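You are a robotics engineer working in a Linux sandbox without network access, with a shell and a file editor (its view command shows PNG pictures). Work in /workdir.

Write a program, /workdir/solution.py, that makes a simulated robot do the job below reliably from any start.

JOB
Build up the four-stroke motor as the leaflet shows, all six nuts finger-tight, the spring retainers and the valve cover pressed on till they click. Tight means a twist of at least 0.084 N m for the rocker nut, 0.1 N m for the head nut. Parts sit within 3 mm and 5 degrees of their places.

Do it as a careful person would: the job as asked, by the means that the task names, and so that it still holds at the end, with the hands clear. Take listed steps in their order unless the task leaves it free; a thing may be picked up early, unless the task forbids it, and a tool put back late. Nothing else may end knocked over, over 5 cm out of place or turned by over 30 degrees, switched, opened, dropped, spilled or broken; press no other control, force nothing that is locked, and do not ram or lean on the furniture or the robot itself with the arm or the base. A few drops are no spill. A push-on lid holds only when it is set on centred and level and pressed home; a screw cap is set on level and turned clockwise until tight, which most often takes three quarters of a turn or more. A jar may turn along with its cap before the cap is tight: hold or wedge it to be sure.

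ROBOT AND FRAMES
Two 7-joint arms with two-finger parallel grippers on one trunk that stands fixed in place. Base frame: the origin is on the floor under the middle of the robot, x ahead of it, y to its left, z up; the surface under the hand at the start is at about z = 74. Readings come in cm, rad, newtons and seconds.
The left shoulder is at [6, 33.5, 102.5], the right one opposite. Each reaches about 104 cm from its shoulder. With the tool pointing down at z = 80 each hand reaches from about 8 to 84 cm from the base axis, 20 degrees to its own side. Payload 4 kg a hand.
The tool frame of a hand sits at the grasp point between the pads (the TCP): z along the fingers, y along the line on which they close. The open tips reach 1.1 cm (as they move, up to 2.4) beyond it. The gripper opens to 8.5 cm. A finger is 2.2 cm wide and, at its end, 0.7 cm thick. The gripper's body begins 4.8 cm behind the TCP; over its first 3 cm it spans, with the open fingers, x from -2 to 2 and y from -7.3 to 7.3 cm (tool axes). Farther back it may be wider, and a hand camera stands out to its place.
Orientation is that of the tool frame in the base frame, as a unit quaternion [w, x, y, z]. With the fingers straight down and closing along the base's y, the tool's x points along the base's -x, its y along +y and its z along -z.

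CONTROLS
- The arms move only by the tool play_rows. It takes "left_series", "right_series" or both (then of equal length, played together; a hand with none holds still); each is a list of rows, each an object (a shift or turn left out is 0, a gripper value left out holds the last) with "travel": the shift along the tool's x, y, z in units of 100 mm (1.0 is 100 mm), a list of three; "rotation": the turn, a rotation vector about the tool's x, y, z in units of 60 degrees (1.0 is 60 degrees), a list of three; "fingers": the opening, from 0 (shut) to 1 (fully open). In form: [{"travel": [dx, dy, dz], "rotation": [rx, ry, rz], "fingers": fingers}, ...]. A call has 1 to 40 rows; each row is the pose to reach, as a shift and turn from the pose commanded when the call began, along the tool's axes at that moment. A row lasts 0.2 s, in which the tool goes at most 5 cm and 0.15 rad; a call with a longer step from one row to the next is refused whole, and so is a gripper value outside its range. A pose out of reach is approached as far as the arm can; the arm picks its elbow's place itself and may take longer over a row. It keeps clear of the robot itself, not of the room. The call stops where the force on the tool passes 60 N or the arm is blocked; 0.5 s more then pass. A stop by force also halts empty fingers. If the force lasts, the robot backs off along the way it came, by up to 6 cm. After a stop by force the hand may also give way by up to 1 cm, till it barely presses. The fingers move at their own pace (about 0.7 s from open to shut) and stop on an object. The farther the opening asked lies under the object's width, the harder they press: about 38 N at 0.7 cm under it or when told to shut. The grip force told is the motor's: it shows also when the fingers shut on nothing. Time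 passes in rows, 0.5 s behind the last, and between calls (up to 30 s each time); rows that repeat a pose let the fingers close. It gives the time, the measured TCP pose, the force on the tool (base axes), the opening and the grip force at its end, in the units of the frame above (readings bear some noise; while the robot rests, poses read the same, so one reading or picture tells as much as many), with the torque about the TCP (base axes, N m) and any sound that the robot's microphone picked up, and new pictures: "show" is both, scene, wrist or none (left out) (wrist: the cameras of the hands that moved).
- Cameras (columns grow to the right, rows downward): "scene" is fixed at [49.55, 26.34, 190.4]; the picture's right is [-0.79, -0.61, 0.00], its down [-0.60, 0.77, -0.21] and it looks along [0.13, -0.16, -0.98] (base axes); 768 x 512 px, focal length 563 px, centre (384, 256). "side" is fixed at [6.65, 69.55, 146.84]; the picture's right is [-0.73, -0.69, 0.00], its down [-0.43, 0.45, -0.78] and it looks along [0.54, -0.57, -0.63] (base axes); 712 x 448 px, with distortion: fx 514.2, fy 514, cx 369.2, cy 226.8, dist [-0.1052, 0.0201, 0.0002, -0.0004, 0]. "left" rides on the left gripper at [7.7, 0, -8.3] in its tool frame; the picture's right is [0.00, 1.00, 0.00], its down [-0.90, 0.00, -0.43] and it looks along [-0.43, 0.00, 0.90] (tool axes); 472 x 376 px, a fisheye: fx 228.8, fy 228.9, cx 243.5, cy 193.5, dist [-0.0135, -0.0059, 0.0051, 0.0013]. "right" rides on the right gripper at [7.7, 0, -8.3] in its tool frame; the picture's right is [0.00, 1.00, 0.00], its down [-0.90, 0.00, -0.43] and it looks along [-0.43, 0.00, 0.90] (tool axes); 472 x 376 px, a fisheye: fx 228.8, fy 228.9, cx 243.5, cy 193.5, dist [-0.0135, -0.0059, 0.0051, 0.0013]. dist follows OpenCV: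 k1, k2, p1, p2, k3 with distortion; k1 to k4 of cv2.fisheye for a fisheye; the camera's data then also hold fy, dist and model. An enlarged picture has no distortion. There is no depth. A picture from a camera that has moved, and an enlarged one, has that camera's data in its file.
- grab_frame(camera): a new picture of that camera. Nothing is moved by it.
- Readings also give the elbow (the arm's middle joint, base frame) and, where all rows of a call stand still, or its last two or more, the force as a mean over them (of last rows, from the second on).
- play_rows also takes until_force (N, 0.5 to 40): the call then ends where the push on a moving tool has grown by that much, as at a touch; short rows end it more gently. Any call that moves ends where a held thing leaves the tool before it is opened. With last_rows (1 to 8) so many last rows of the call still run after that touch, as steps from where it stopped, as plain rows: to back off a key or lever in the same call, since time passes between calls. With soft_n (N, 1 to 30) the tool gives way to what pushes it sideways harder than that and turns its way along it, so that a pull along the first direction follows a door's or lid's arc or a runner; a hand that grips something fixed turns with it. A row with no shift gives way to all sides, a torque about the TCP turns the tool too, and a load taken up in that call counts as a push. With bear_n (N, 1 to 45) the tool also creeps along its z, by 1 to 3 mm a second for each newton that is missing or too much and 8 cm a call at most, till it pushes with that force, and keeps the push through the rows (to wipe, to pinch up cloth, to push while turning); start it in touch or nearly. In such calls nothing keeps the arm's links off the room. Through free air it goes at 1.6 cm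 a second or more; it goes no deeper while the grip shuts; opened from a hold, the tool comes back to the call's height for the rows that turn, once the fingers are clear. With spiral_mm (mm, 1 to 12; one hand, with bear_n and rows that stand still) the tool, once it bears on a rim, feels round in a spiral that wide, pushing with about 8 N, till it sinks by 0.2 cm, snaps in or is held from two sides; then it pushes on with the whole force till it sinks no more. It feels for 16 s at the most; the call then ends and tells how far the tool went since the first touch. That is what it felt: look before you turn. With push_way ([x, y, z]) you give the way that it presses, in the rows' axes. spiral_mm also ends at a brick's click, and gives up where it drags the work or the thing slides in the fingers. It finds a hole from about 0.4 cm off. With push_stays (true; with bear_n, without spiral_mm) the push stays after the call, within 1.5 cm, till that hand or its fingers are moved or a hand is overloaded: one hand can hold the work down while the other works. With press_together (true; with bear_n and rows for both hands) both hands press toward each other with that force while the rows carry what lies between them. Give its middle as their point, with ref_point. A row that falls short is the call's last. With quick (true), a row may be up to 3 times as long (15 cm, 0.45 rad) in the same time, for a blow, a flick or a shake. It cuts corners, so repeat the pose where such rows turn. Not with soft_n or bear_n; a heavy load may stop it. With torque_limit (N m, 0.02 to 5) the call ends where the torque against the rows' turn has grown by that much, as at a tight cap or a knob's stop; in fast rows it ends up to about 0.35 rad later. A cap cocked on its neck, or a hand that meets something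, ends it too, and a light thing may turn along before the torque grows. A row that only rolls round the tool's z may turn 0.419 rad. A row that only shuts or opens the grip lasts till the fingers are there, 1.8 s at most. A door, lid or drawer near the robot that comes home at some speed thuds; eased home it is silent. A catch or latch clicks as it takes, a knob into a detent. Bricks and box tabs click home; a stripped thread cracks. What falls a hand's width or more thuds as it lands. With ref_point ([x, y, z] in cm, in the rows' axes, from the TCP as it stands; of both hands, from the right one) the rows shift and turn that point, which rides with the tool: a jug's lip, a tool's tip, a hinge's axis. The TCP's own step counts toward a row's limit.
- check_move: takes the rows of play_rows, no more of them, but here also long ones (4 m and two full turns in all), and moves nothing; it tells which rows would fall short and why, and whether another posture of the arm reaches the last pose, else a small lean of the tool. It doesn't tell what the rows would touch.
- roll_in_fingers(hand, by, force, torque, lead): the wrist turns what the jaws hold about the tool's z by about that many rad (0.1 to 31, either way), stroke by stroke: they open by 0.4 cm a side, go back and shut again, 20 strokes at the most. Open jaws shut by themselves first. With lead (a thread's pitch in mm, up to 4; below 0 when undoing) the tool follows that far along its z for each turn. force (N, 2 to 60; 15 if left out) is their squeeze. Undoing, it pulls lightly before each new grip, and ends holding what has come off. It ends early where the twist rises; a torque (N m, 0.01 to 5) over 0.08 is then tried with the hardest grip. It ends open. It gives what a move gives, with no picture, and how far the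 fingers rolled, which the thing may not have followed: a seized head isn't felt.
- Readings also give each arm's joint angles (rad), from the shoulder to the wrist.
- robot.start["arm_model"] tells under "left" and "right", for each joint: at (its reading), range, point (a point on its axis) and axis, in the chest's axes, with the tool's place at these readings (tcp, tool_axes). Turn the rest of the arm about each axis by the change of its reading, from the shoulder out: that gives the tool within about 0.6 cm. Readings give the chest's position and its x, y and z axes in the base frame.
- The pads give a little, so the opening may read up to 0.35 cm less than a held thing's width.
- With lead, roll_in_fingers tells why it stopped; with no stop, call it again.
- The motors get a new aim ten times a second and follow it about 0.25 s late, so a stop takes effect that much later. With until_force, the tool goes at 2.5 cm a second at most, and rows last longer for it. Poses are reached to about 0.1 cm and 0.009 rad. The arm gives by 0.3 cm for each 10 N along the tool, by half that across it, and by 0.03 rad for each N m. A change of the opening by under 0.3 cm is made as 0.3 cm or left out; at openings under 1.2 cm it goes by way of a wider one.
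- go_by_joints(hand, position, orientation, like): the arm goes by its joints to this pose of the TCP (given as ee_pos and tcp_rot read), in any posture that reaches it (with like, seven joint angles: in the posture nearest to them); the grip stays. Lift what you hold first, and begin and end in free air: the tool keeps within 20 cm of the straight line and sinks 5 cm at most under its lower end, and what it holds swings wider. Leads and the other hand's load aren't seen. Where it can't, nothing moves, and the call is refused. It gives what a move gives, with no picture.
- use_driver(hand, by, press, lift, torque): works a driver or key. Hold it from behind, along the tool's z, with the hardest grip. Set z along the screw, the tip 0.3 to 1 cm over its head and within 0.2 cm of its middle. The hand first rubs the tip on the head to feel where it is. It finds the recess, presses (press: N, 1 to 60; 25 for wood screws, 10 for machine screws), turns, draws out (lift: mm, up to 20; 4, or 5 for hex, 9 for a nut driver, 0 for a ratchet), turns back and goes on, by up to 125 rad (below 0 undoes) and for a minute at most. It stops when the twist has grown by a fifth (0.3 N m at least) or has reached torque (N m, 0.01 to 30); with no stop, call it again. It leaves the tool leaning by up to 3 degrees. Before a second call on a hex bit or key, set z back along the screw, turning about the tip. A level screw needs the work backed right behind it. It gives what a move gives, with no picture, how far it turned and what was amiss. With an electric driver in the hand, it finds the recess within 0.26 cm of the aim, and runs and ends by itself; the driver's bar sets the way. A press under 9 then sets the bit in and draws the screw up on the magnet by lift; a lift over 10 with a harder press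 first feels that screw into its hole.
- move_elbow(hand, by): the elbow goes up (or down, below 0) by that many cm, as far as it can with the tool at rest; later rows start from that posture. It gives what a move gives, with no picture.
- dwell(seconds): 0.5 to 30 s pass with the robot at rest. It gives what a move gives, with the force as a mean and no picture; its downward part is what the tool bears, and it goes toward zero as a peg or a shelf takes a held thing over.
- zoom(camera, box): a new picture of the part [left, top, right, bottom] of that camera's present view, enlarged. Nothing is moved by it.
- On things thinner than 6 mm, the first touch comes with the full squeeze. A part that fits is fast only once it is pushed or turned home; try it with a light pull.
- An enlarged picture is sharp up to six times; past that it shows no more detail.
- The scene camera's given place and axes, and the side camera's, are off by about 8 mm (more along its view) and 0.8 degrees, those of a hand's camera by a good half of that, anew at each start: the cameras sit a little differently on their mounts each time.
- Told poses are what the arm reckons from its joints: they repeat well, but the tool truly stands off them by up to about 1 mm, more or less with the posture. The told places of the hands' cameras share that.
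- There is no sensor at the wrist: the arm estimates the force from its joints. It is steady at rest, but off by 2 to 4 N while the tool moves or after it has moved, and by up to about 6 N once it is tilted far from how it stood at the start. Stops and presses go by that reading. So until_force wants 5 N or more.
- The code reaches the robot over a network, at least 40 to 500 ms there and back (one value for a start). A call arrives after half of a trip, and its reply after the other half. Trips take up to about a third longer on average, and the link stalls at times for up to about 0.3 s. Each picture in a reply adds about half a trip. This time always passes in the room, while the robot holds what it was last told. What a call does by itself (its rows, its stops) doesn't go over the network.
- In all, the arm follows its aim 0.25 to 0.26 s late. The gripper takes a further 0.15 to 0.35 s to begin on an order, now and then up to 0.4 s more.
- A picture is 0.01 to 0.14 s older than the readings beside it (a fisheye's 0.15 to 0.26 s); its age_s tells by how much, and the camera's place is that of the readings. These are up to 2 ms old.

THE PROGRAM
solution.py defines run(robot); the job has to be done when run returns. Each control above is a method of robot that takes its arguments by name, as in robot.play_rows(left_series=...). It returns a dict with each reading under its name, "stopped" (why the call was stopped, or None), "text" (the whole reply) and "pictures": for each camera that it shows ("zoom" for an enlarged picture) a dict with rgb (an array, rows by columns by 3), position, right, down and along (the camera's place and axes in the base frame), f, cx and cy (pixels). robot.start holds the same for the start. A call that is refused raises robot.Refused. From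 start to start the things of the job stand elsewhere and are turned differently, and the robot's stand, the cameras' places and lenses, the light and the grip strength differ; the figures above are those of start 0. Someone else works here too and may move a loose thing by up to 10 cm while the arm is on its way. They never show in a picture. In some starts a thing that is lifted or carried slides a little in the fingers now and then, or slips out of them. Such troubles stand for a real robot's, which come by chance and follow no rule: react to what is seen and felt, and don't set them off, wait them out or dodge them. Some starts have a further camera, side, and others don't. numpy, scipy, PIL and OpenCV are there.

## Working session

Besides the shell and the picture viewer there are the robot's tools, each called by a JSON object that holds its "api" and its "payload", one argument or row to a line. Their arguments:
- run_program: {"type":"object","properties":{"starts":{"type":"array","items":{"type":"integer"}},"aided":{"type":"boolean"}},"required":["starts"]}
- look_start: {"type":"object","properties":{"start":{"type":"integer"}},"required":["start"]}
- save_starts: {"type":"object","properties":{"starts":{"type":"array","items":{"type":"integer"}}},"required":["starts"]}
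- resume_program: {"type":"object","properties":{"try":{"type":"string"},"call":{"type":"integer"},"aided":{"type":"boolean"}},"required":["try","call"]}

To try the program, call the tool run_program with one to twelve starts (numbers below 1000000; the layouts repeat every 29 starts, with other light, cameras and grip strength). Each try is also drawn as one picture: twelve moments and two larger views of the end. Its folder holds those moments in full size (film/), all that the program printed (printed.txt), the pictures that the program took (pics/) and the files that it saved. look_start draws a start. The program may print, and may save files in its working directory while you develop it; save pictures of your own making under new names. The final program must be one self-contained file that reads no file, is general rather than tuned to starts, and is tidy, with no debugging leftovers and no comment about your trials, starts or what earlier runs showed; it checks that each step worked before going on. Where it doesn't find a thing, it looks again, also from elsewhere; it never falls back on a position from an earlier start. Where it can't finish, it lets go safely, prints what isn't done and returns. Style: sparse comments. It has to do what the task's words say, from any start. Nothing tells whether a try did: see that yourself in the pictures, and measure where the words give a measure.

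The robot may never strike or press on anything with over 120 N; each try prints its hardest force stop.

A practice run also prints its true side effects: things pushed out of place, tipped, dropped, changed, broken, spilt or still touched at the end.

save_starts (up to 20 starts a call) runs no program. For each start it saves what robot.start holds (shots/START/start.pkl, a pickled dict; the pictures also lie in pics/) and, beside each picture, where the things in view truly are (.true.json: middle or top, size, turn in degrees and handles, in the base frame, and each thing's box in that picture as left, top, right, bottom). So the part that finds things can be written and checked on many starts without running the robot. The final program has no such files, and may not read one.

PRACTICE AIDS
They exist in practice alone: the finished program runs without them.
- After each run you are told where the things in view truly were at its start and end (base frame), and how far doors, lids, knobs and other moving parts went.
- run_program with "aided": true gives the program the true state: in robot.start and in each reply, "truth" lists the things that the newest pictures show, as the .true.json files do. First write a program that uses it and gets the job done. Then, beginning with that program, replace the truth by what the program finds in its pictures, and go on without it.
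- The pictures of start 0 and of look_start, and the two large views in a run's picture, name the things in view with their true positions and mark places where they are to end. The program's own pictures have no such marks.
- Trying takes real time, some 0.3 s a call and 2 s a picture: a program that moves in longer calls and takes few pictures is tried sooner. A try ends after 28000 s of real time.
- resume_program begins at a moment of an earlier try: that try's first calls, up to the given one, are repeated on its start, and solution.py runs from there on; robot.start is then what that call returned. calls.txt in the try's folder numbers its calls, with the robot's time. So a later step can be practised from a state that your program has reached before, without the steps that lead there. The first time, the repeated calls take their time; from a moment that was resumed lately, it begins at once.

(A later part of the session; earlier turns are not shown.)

```bash
cd /workdir; ls; wc -l src/*.py dev/*
```

```text
dev
pics
runs
shots
solution.py
src
start0
tr.py
v
   120 src/10_geom.py
   289 src/15_shape.py
   105 src/17_kinds.py
   141 src/20_view.py
    71 src/25_fit.py
   122 src/27_detect.py
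   192 src/30_arm.py
    80 src/40_terrain.py
   154 src/50_plan.py
   214 src/60_bench.py
   254 src/70_job.py
     9 dev/b.py
    56 dev/base0.py
    15 dev/c1.py
    96 dev/dbg.py
    14 dev/dry.py
     1 dev/dry.sh
    25 dev/e1.py
    13 dev/e10.py
    20 dev/e11.py
    30 dev/e12.py
    11 dev/e13.py
    23 dev/e14.py
    22 dev/e2.py
    11 dev/e20.py
    40 dev/e3.py
    25 dev/e4.py
    16 dev/e5.py
    23 dev/e6.py
    14 dev/e7.py
    16 dev/e8.py
     9 dev/e9.py
     6 dev/ed.py
    34 dev/fe.py
    13 dev/g1.py
    17 dev/g2.py
     5 dev/g3.py
    41 dev/lay.py
     4 dev/lg.sh
     8 dev/m1.py
    33 dev/m2.py
    27 dev/m3.py
    33 dev/m4.py
    28 dev/m5.py
    31 dev/m6.py
    18 dev/m7.py
    22 dev/m8.py
    44 dev/m9.py
    15 dev/mont.py
    12 dev/mos.py
     5 dev/mt.py
    28 dev/mv.py
    14 dev/o1.py
    22 dev/ov.py
     4 dev/p.py
     1 dev/skip.py
    18 dev/sv.py
    10 dev/t1.py
    12 dev/t10.py
    11 dev/t11.py
     8 dev/t12.py
    13 dev/t13.py
    34 dev/t2.py
    27 dev/t3.py
     6 dev/t4.py
     3 dev/t5.py
    20 dev/t6.py
    21 dev/t7.py
     9 dev/t8.py
    10 dev/t9.py
    34 dev/tp.py
    75 dev/vis0.py
    22 dev/x1.py
    36 dev/xb.py
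  3065 total
```

```bash
cd /workdir; cat src/10_geom.py src/15_shape.py src/17_kinds.py
```

```text
"""Builds up the four-stroke motor with both arms, guided by the hand cameras. Lengths in cm."""
import itertools
from dataclasses import dataclass, field
from functools import cached_property, lru_cache

import cv2
import numpy as np
from scipy import ndimage
from scipy.spatial import ConvexHull
from scipy.spatial.transform import Rotation

TABLE = 74.0
EX, EY, UP = np.eye(3)


class Trouble(Exception):
    """A step did not work out."""


class Lost(Trouble):
    """The held part has left the fingers."""


# ---------------------------------------------------------------- geometry

def vec(*values):
    return np.array(values, float)


def norm(v):
    return float(np.linalg.norm(v))


def unit(v):
    return v / (np.linalg.norm(v, axis=-1, keepdims=True) + 1e-12)


def dot(a, b):
    return np.sum(a * b, axis=-1)


def turn(rotvec):
    return Rotation.from_rotvec(rotvec).as_matrix()


def rotvec(R):
    return Rotation.from_matrix(R).as_rotvec()


def tipping(a, b):
    """The shortest turn that takes direction a to direction b."""
    axis = np.cross(a, b)
    return turn(unit(axis) * np.arctan2(norm(axis), a @ b))


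def about_z(angle):
    c, s = np.cos(angle), np.sin(angle)
    return np.array([[c, -s, 0], [s, c, 0], [0, 0, 1]])


def wrap(angle, period=2 * np.pi):
    return (angle + period / 2) % period - period / 2


def heading(v):
    return float(np.arctan2(v[1], v[0]))


class Pose:
    """A place and a turn, or a stack of them."""

    def __init__(self, p=(0, 0, 0), R=None):
        self.p = np.array(p, float)
        self.R = np.eye(3) if R is None else R

    def __matmul__(self, other):
        return Pose(self(other.p), self.R @ other.R)

    def __call__(self, points):
        points = np.asarray(points, float)
        return points @ self.R.swapaxes(-1, -2) + (self.p[..., None, :] if points.ndim > 1 else self.p)

    def pick(self, index):
        return Pose(self.p[index], self.R[index])

    def inv(self):
        return Pose(-self.R.T @ self.p, self.R.T)

    def moved(self, shift):
        return Pose(self.p + shift, self.R)

    def raised(self, height):
        return self.moved(np.multiply.outer(height, UP))

    def turned(self, R, centre=None):
        centre = self.p if centre is None else centre
        return Pose(centre + R @ (self.p - centre), R @ self.R)

    @property
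    def yaw(self):
        return heading(self.R[:, 0])


def stack(poses):
    return Pose([pose.p for pose in poses], np.array([pose.R for pose in poses]))


def flat(x, y, z, yaw=0.0):
    return Pose((x, y, z), about_z(yaw))


def downward(yaw, tilt=0.0):
    """Tool axes with the fingers down. At yaw 0 the camera is on the robot's side; tilt raises it."""
    return about_z(yaw) @ np.diag([-1.0, 1.0, -1.0]) @ turn(tilt * EY)


def tip_depth(width):
    return np.sqrt(5.75 ** 2 - (width / 2 - 0.57) ** 2) - 3.3


# ---------------------------------------------------------------- shapes

def ring(r, n, x=0.0, y=0.0):
    angle = (np.arange(n) + 0.5) * 2 * np.pi / n
    return np.column_stack([x + r * np.cos(angle), y + r * np.sin(angle)])


def oblong(x0, x1, y0, y1, r=0.0):
    corners = [(x1 - r, y1 - r), (x0 + r, y1 - r), (x0 + r, y0 + r), (x1 - r, y0 + r)]
    angles = np.pi / 2 * (np.linspace(0, 1, 4) if r else vec(0))
    return np.array([(x + r * np.cos(a), y + r * np.sin(a))
                     for i, (x, y) in enumerate(corners) for a in angles + i * np.pi / 2])


def level(points, z):
    return np.column_stack([points, np.full(len(points), z)])


def pairs(x, *ys):
    return [(side * x, y) for y in ys for side in (-1, 1)]


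class Shape:
    """Convex bodies, with the edges and round flanks that show on them."""

    def __init__(self, step):
        self.step, self.bodies, self.edges, self.tubes, self.balls = step, [], [], [], []

    def line(self, a, b):
        a, b = np.array(a, float), np.array(b, float)
        n = max(1, round(norm(b - a) / self.step))
        return np.stack([a + (b - a) * (np.arange(n)[:, None] + 0.5) / n, np.tile(unit(b - a), (n, 1))], axis=1)

    def trace(self, points, closed=True):
        for a, b in zip(points, list(points[1:]) + [points[0]] * closed):
            self.edges.extend(self.line(a, b))
        return self

    def hole(self, x, y, r, *heights):
        spokes = level(ring(1, max(12, round(6.3 * r / self.step))), 0)
        self.edges += [(vec(x, y, z) + r * s, np.cross(UP, s)) for z in heights for s in spokes]
        return self

    def solid(self, *corners):
        self.bodies.append(np.vstack(corners).astype(float))
        return self

    def prism(self, polygon, z0, z1):
        low, high = level(polygon, z0), level(polygon, z1)
        if len(polygon) <= 6:
            for a, b in zip(low, high):
                self.edges.extend(self.line(a, b))
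        return self.trace(low).trace(high).solid(low, high)

    def peg(self, x, y, r, z0, z1):
        self.tubes.append((vec(x, y, z0), vec(x, y, z1), r))
        return self.hole(x, y, r, z0, z1).solid(*(level(ring(r, 16 if r > 0.8 else 8, x, y), z) for z in (z0, z1)))

    def add(self, other, pose):
        self.bodies += [pose(body) for body in other.bodies]
        self.edges += [(pose(point), pose.R @ tangent) for point, tangent in other.edges]
        self.tubes += [(pose(a), pose(b), r) for a, b, r in other.tubes]
        return self

    @cached_property
    def corners(self):
        return np.vstack(self.bodies)

    @cached_property
    def centre(self):
        return (self.corners.min(axis=0) + self.corners.max(axis=0)) / 2

    @cached_property
    def radius(self):
        return float(np.linalg.norm(self.corners - self.centre, axis=1).max())

    @cached_property
    def planes(self):
        faces = [np.unique(ConvexHull(body).equations.round(4) + 0.0, axis=0) for body in self.bodies]
        return np.float32(np.vstack(faces)), np.cumsum([0] + [len(f) for f in faces[:-1]])

    @cached_property
    def fixed_edges(self):
        return np.array(self.edges).reshape(-1, 2, 3)

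    @cached_property
    def skin(self):
        """Points all over its surface, a step apart."""
        points = []
        for body in self.bodies:
            for triangle in body[ConvexHull(body).simplices]:
                n = int(np.ceil(np.linalg.norm(triangle - np.roll(triangle, 1, axis=0), axis=1).max() / self.step))
                points.append(np.array([(i, j, n - i - j) for i in range(n + 1) for j in range(n + 1 - i)]) / n @ triangle)
        points = np.vstack(self.bodies + points)
        return points[np.unique((points / self.step).round(), axis=0, return_index=True)[1]]

    def hides(self, points, eye, skin=-0.025):
        hidden = np.zeros(len(points), bool)
        near = np.linalg.norm(np.cross(unit(points - eye), self.centre - eye), axis=1) < self.radius + 0.1
        if near.any():
            planes, first = self.planes
            height = planes[:, :3] @ np.float32(points[near].T) + planes[:, 3:] - np.float32(skin)
            fall = height - (planes @ np.float32([*eye, 1]) - np.float32(skin))[:, None] + np.float32(1e-6)
            enter = np.maximum.reduceat(np.where(fall > 0, height / fall, 0), first)
            leave = np.minimum.reduceat(np.where(fall < 0, height / fall, 1), first)
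            hidden[near] = (np.maximum(enter, 0) < leave).any(axis=0)
        return hidden

    def outline(self, eye, most=2000):
        """Points and tangents of all that shows from the eye."""
        edges = [self.fixed_edges]
        for a, b, r in self.tubes:
            axis = (b - a) / norm(b - a)
            across = eye - a - axis * (axis @ (eye - a))
            if norm(across) > r + 0.15 * norm(eye - b):
                c, across, along = r / norm(across), across / norm(across), self.line(a, b)
                aside = np.sqrt(1 - c * c) * (axis[[1, 2, 0]] * across[[2, 0, 1]] - axis[[2, 0, 1]] * across[[1, 2, 0]])
                edges += [along + np.array([r * (c * across + side * aside), 0 * UP]) for side in (-1, 1)]
        for centre, r in self.balls:
            sight, c = unit(eye - centre), r / norm(eye - centre)
            spokes = level(ring(1, max(32, int(6.3 * r / self.step))), 0) @ tipping(UP, sight).T
            edges.append(np.stack([centre + r * (c * sight + np.sqrt(1 - c * c) * spokes), np.cross(sight, spokes)], axis=1))
        edges = np.concatenate(edges)
        edges = edges[np.linspace(0, len(edges) - 1, min(len(edges), most)).astype(int)]
        edges = edges[~self.hides(edges[:, 0], eye)]
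        return edges[:, 0], edges[:, 1]


ALONG_X = Pose(R=turn(np.pi / 2 * EY))
ALONG_Y = Pose(R=turn(-np.pi / 2 * EX))
UPSIDE_DOWN = Pose(R=turn(np.pi * EY))

# The motor's frame lies on the table under the block: x along its long side, y toward the push rods.
BLOCK_TOP, DECK = 9.2, 12.4
STUDS, ROD_HOLES = pairs(5.2, 3.8, -3.8), pairs(1.9, 2.6)
ROCKER_STUDS, VALVES = pairs(1.9, 0.0), pairs(1.9, -2.6)
HEXAGON = ring(0.75, 6)
ROD_LENGTH = 11.1


def block_shape():
    shape = Shape(0.3).prism(oblong(-9.5, 9.5, -6.6, 6.6, 0.8), 0, 0.7)
    top = oblong(-6.4, 6.4, -5.2, 5.2, 1.0)
    shape.trace(level(top, BLOCK_TOP)).solid(level(top, 0.7), level(top, BLOCK_TOP))
    shape.hole(0, -1.3, 2.6, BLOCK_TOP)
    for x, y in ROD_HOLES:
        shape.hole(x, y, 0.46, BLOCK_TOP)
    for x, y in STUDS:
        shape.peg(x, y, 0.39, BLOCK_TOP, BLOCK_TOP + 3.0).peg(x, y, 0.37, BLOCK_TOP + 3.0, BLOCK_TOP + 4.0)
    for x, y in pairs(8.0, 5.0, -5.0):
        shape.solid(*(level(ring(0.8, 8, x, y), z) for z in (0.7, 1.4)))
    return shape.add(Shape(0.3).peg(0, 0, 1.9, 6.0, 6.7).peg(0, 0, 0.7, 6.7, 8.7), ALONG_X.raised(2.95))


def gasket_shape():
    shape = Shape(0.25).prism(oblong(-6.3, 6.3, -5.1, 5.1, 1.0), 0, 0.2)
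    shape.hole(0, -1.3, 2.7, 0.2).hole(0, -1.3, 3.0, 0.2)
    for (x, y), r in zip(STUDS + ROD_HOLES, [0.47] * 4 + [0.6] * 2):
        shape.hole(x, y, r, 0.2)
    return shape


def valve_gear_shape(step):
    """The inner part of the head."""
    shape = Shape(step).solid(*(level(oblong(-6.4, 6.4, -5.2, 5.2, 1.0), z) for z in (0, 3.0)))
    shape.prism(oblong(-2.7, 2.7, -1.1, 1.7), 3.0, 4.25).trace(level(oblong(-2.55, 2.55, -0.95, 1.55), 4.4))
    shape.trace(level(oblong(-3.33, 3.33, -4.0, 4.0, 0.4), 3.47))
    for wall in ((3.2, 3.5, -4.1, 4.1), (-3.5, -3.2, -4.1, 4.1), (-3.4, 3.4, 3.85, 4.15), (-3.4, 3.4, -4.15, -3.85)):
        shape.solid(level(oblong(*wall), 3.0), level(oblong(*wall), 3.47))
    for x, y in ROD_HOLES:
        shape.hole(x, y, 0.5, 3.0)
    for x, y in ROCKER_STUDS:
        shape.peg(x, y, 0.5, 4.4, 6.35).peg(x, y, 0.3, 6.35, 7.38).peg(x, y, 0.21, 7.38, 7.5)
    for x, y in VALVES:
        shape.peg(x, y, 0.6, 3.0, 3.7).peg(x, y, 0.3, 3.8, 6.35).peg(x, y, 0.21, 6.35, 6.45)
    return shape


def head_shape():
    shape, top = valve_gear_shape(0.25), oblong(-6.4, 6.4, -5.2, 5.2, 1.0)
    shape.trace(level(top, 3.0)).trace(level(top, 0))
    for x, y in STUDS:
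        shape.hole(x, y, 0.47, 3.0)
    plug = Shape(0.25).peg(0, 0, 0.8, -6.0, -5.2).peg(0, 0, 0.52, -7.8, -6.0).peg(0, 0, 0.2, -8.6, -7.8)
    ports = Shape(0.25).peg(0, 0, 1.0, 6.4, 7.0).peg(0, 0, 1.0, -7.0, -6.4)
    return shape.add(plug, ALONG_Y.raised(1.5)).add(ports, ALONG_X.moved(vec(0, -1.3, 1.5)))


def stud_ends_shape():
    """The block's studs where they stand out of the head."""
    shape = Shape(0.05)
    for x, y in STUDS:
        shape.hole(x, y, 0.47, 3.0).peg(x, y, 0.38, 3.0, 3.7).hole(x, y, 0.29, 3.9)
    return shape


def plate_shape():
    shape = Shape(0.15).prism(oblong(-2.8, 2.8, -0.9, 3.4, 0.4), 0, 0.25)
    for (x, y), r in zip(ROCKER_STUDS + ROD_HOLES, (0.58, 0.58, 0.41, 0.41)):
        shape.hole(x, y, r, 0.25)
    return shape.prism(oblong(-0.65, 0.65, 0.6, 0.9), 0.25, 1.7)


def rod_shape():
    shape, ends = Shape(0.2), (0.3 * UP, (ROD_LENGTH - 0.3) * UP)
    shape.tubes, shape.balls = [(*ends, 0.3)], [(end, 0.3) for end in ends]
    return shape.solid(*(level(ring(0.3, 12), z) for z in (0.3, ROD_LENGTH - 0.3)), [0 * UP, ROD_LENGTH * UP])


def rocker_shape():
    shape = Shape(0.15).prism(oblong(-0.85, 0.85, -3.2, 3.2, 0.3), 0, 0.25).hole(0, 0, 0.35, 0, 0.25)
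    side = [(0, -3.0), (-0.6, -3.0), (-1.2, -1.0), (-1.2, 1.0), (-0.6, 3.0), (0, 3.0)]
    return shape.add(Shape(0.15).prism(side, 0.65, 0.85).prism(side, -0.85, -0.65), ALONG_X)


def cover_shape():
    shape = Shape(0.2).prism(oblong(-3.8, 3.8, -4.5, 4.5, 0.75), 0, 6.13)
    return shape.prism(oblong(-1.2, 1.2, -2.8, 2.8, 0.35), 6.2, 7.3).trace(level(oblong(-0.9, 0.9, -2.5, 2.5), 7.6))


def ball_shape(r):
    shape = Shape(0.3)
    shape.balls = [(0 * UP, r)]
    rings = [level(ring(r * np.cos(a), 24), r * np.sin(a)) for a in (-1.4, -0.7, *np.linspace(0, 1.4, 10))]
    for pair in zip(rings, rings[1:]):
        shape.solid(*pair)
    return shape


def leaflet_shape():
    """A board that leans back by 30 degrees over its foot plate."""
    shape = Shape(0.4).trace([(0, -21, 0.2), (0, 21, 0.2)], False)
    for y in (-21, 21):
        shape.trace([(14.85, y, 25.9), (0, y, 0.2), (18, y, 0.2)], False)
    for x in np.arange(0, 14.8, 0.99):
        shape.solid([(x + dx, y, z) for y in (-21, 21) for dx in (0, 0.99) for z in (0, 0.2 + 1.732 * (x + dx))])
    return shape.solid(*(level(oblong(14.85, 18.5, -21, 21), z) for z in (0, 25.9)))


def head_nut_shape():
    return Shape(0.1).peg(0, 0, 0.85, 0, 0.15).prism(HEXAGON, 0.15, 1.6).hole(0, 0, 0.44, 0, 1.6)


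def rocker_nut_shape():
    return Shape(0.1).peg(0, 0, 0.55, 0, 0.98).prism(HEXAGON, 0.98, 1.89).hole(0, 0, 0.33, 0, 1.89)


def retainer_shape():
    return Shape(0.1).peg(0, 0, 1.05, 0, 0.6).hole(0, 0, 0.9, 0.75).solid(level(ring(1.05, 16), 0.6), level(ring(0.9, 16), 0.75)).hole(0, 0, 0.33, 0, 0.75)


@lru_cache(maxsize=None)
def pads_shape(width):
    """The finger pads as the hand camera sees them."""
    shape, tip = Shape(0.2), tip_depth(width) - 0.42
    root = tip - 3.37
    for side in (-1, 1):
        inner, rubber, outer = side * (width / 2 + vec(0, 0.15, 0.65))
        for x, y in ((1.1, outer), (1.1, rubber), (-1.1, inner)):
            shape.trace([(x, y, root + 0.1), (x, y, tip - 0.1)], False)
        for z in (root, tip):
            shape.add(Shape(0.05).trace([(1.1, rubber, z), (1.1, outer, z)], False), Pose())
        shape.solid(*(level(oblong(-1.1, 1.1, inner, outer), z) for z in (root, tip)))
    return shape


@lru_cache(maxsize=None)
def finger_shape(width):
    shape, tip = Shape(0.3), tip_depth(width)

    def section(x, y0, y1, z):
        return level(oblong(-x, x, y0, y1), z)

    for side in (-1, 1):
        inner, outer, bracket, knee, elbow = side * (width / 2 + vec(0, 0.65, 1.3, 3.05, 6.4 - 0.4 * width))
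        shape.solid(section(1.1, inner, outer, tip), section(1.1, inner, outer, tip - 3.75))
        shape.solid(section(0.7, outer, bracket, tip - 0.65), section(1.35, inner, knee, tip - 4.5))
        shape.solid(section(1.35, inner, knee, tip - 4.5), section(1.9, side * 0.5, elbow, -6.0), section(1.9, side * 0.5, elbow, -8.0))
    return shape


@lru_cache(maxsize=None)
def wrist_shape():
    shape = Shape(1.2)
    for box, z0, z1 in (((-2, 2, -4.1, 4.1), -8.3, -4.8), ((-5.5, 9.8, -2.2, 2.2), -12.5, -8.0), ((0, 8, -4.6, 4.6), -18, -13)):
        shape.solid(level(oblong(*box), z0), level(oblong(*box), z1))
    return shape.solid(level(ring(4.0, 12), -8.3), level(ring(4.8, 12), -13), level(ring(4.8, 12), -34))


# ---------------------------------------------------------------- the parts

UPRIGHT = Pose()
ON_ITS_SIDE = ALONG_X


@dataclass(eq=False)
class Grip:
    """Where the pads take a part. They close along the y of its axes and stay above the floor.

    Slant is the most that the hand may lean at the seat. Skew and sway are how far the pads may
    be turned or tipped against the part when it is only moved aside. Angles in degrees.
    """
    centre: tuple
    axes: np.ndarray
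    width: float
    floor: float
    slant: float = -1
    pinch: float = 0.8
    gap: float = 1.0
    skew: float = 0
    sway: float = 0
    turning: bool = False


@dataclass(eq=False)
class Kind:
    name: str
    count: int
    colour: str
    size: float
    shape: Shape
    period: float = 2 * np.pi
    grips: tuple = ()
    laid_out: Pose = UPRIGHT
    fallen: tuple = ()

    def resting(self, attitude):
        """The pose over the table's origin in which it rests in that attitude."""
        corners = attitude(self.shape.corners)
        middle = attitude(self.shape.centre)
        return attitude.moved(vec(-middle[0], -middle[1], attitude.p[2] - corners[:, 2].min()))

    def guesses(self, spot, attitude, grain):
        period = self.period if abs(attitude.R[2, 2]) > 0.9 else 2 * np.pi
        yaws = np.linspace(0, period, max(1, int(period * self.shape.radius / grain / 2.2)), endpoint=False)
        return [flat(spot[0], spot[1], TABLE, yaw) @ self.resting(attitude) for yaw in yaws]


@dataclass(eq=False)
class Part:
    kind: Kind
    pose: Pose
    quality: float = 0.0
    mounted: bool = False
    shifts: int = 0

    @property
    def body(self):
        return self.kind.shape, self.pose

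    @property
    def centre(self):
        return self.pose(self.kind.shape.centre)


ALONG, ACROSS, ENDWAYS = np.eye(3), about_z(np.pi / 2), turn(np.pi / 2 * EX)
BLOCK = Kind("block", 1, "grey", 8.5, block_shape())
HOLDER = Kind("rod holder", 1, "pale", 3.0, Shape(0.2).prism(oblong(-3.9, 3.9, -1.8, 1.8), 0, 3.6), np.pi)
GASKET_STAND = Kind("gasket stand", 1, "pale", 5.0, Shape(0.2).prism(oblong(-4.5, 4.5, -4.5, 4.5), -1.6, -0.4))
PEG_STAND = Kind("peg stand", 1, "pale", 2.2, Shape(0.2).prism(oblong(-2.2, 2.2, -2.2, 2.2), 0, 1.2).peg(0, 0, 0.6, 1.2, 3.0), np.pi / 2)
BALL = Kind("ball", 1, "foreign", 9.5, ball_shape(9.6), 0)
LEAFLET = Kind("leaflet", 2, "foreign", 21.0, leaflet_shape())
GASKET = Kind("gasket", 1, "green", 6.0, gasket_shape(), laid_out=UPRIGHT.raised(1.6), fallen=(UPRIGHT,), grips=(
    Grip((0, 3.14, 0.1), ALONG, 3.9, -0.3, 9, pinch=0.4, gap=0.9),
    *(Grip((x, -1.3, 0.1), ACROSS, 3.82, -0.3, 9, pinch=0.4, gap=0.9) for x in (-4.38, 4.38))))
HEAD = Kind("head", 1, "grey", 6.5, head_shape(), grips=(
    Grip((0, 0.3, 3.8), ALONG, 2.8, 3.2, 4, gap=1.4),
    Grip((0, 0.3, 4.0), ACROSS, 5.4, 3.6, 12)))
HEAD_NUT = Kind("head nut", 4, "grey", 0.85, head_nut_shape(), np.pi / 3, fallen=(ON_ITS_SIDE, UPSIDE_DOWN), grips=(
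    Grip((0, 0, 1.2), ACROSS, 1.3, 0.7, 6, pinch=0.3, gap=1.1, skew=30, sway=24),
    Grip((0, 0, 1.0), ALONG, 1.5, 0.15, pinch=0.5, skew=30, sway=12, turning=True)))
PLATE = Kind("guide plate", 1, "brass", 2.7, plate_shape(), grips=(
    Grip((0, 0.75, 1.15), ALONG, 0.3, 0.5, 20, gap=1.3, skew=30, sway=12),))
ROD = Kind("push rod", 2, "grey", 1.4, rod_shape(), 0, fallen=(ON_ITS_SIDE,), grips=(
    Grip((0, 0, 10.55), ALONG, 0.6, 9.6, 45, gap=1.6),
    Grip((0, 0, 10.0), ALONG, 0.6, 8.8, 55, gap=1.4, turning=True)))
SPRING = Kind("spring", 2, "blue", 1.1, Shape(0.1).peg(0, 0, 1.0, 0, 2.4).hole(0, 0, 0.72, 0, 2.4), 0, fallen=(ON_ITS_SIDE,), grips=(
    Grip((0, 0, 1.85), ALONG, 2.0, 1.3, 16, pinch=0.3, sway=24),
    Grip((0, 0, 1.5), ALONG, 2.0, 0.15, pinch=0.3, skew=20, sway=12, turning=True)))
RETAINER = Kind("retainer", 2, "brass", 1.05, retainer_shape(), 0, fallen=(UPSIDE_DOWN,), grips=(
    Grip((0, 0, 0.4), ALONG, 2.1, 0.2, 9, sway=6),
    Grip((0, 0, 0.4), ALONG, 2.1, 0.1, turning=True)))
ROCKER = Kind("rocker", 2, "grey", 1.9, rocker_shape(), np.pi, fallen=(ON_ITS_SIDE, UPSIDE_DOWN), grips=(
    Grip((0, 0, 0.75), ACROSS, 1.7, 0.2, 20, skew=20, sway=18),
    Grip((0, 0, 0.45), ALONG, 6.4, 0.1, turning=True)))
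ROCKER_NUT = Kind("rocker nut", 2, "brass", 0.9, rocker_nut_shape(), np.pi / 3, laid_out=ON_ITS_SIDE, fallen=(UPRIGHT, UPSIDE_DOWN), grips=(
    Grip((0, 0, 1.55), ACROSS, 1.3, 1.12, 6, pinch=0.3, gap=1.1, skew=30, sway=18),
    Grip((0, 0, 1.43), ALONG, 1.5, 0.15, pinch=0.5, skew=30, sway=12, turning=True),
    Grip((0, 0, 0.95), ENDWAYS, 1.89, 0.15, pinch=0.5, skew=30, sway=18, turning=True)))
COVER = Kind("cover", 1, "red", 4.8, cover_shape(), np.pi, grips=(
    Grip((0, 0, 6.9), ACROSS, 2.4, 6.35, 25, gap=1.4),))
LARGE, SMALL = (BLOCK, HEAD, GASKET, COVER, PLATE, HOLDER, PEG_STAND), (ROCKER, SPRING, RETAINER, ROCKER_NUT, HEAD_NUT)
```

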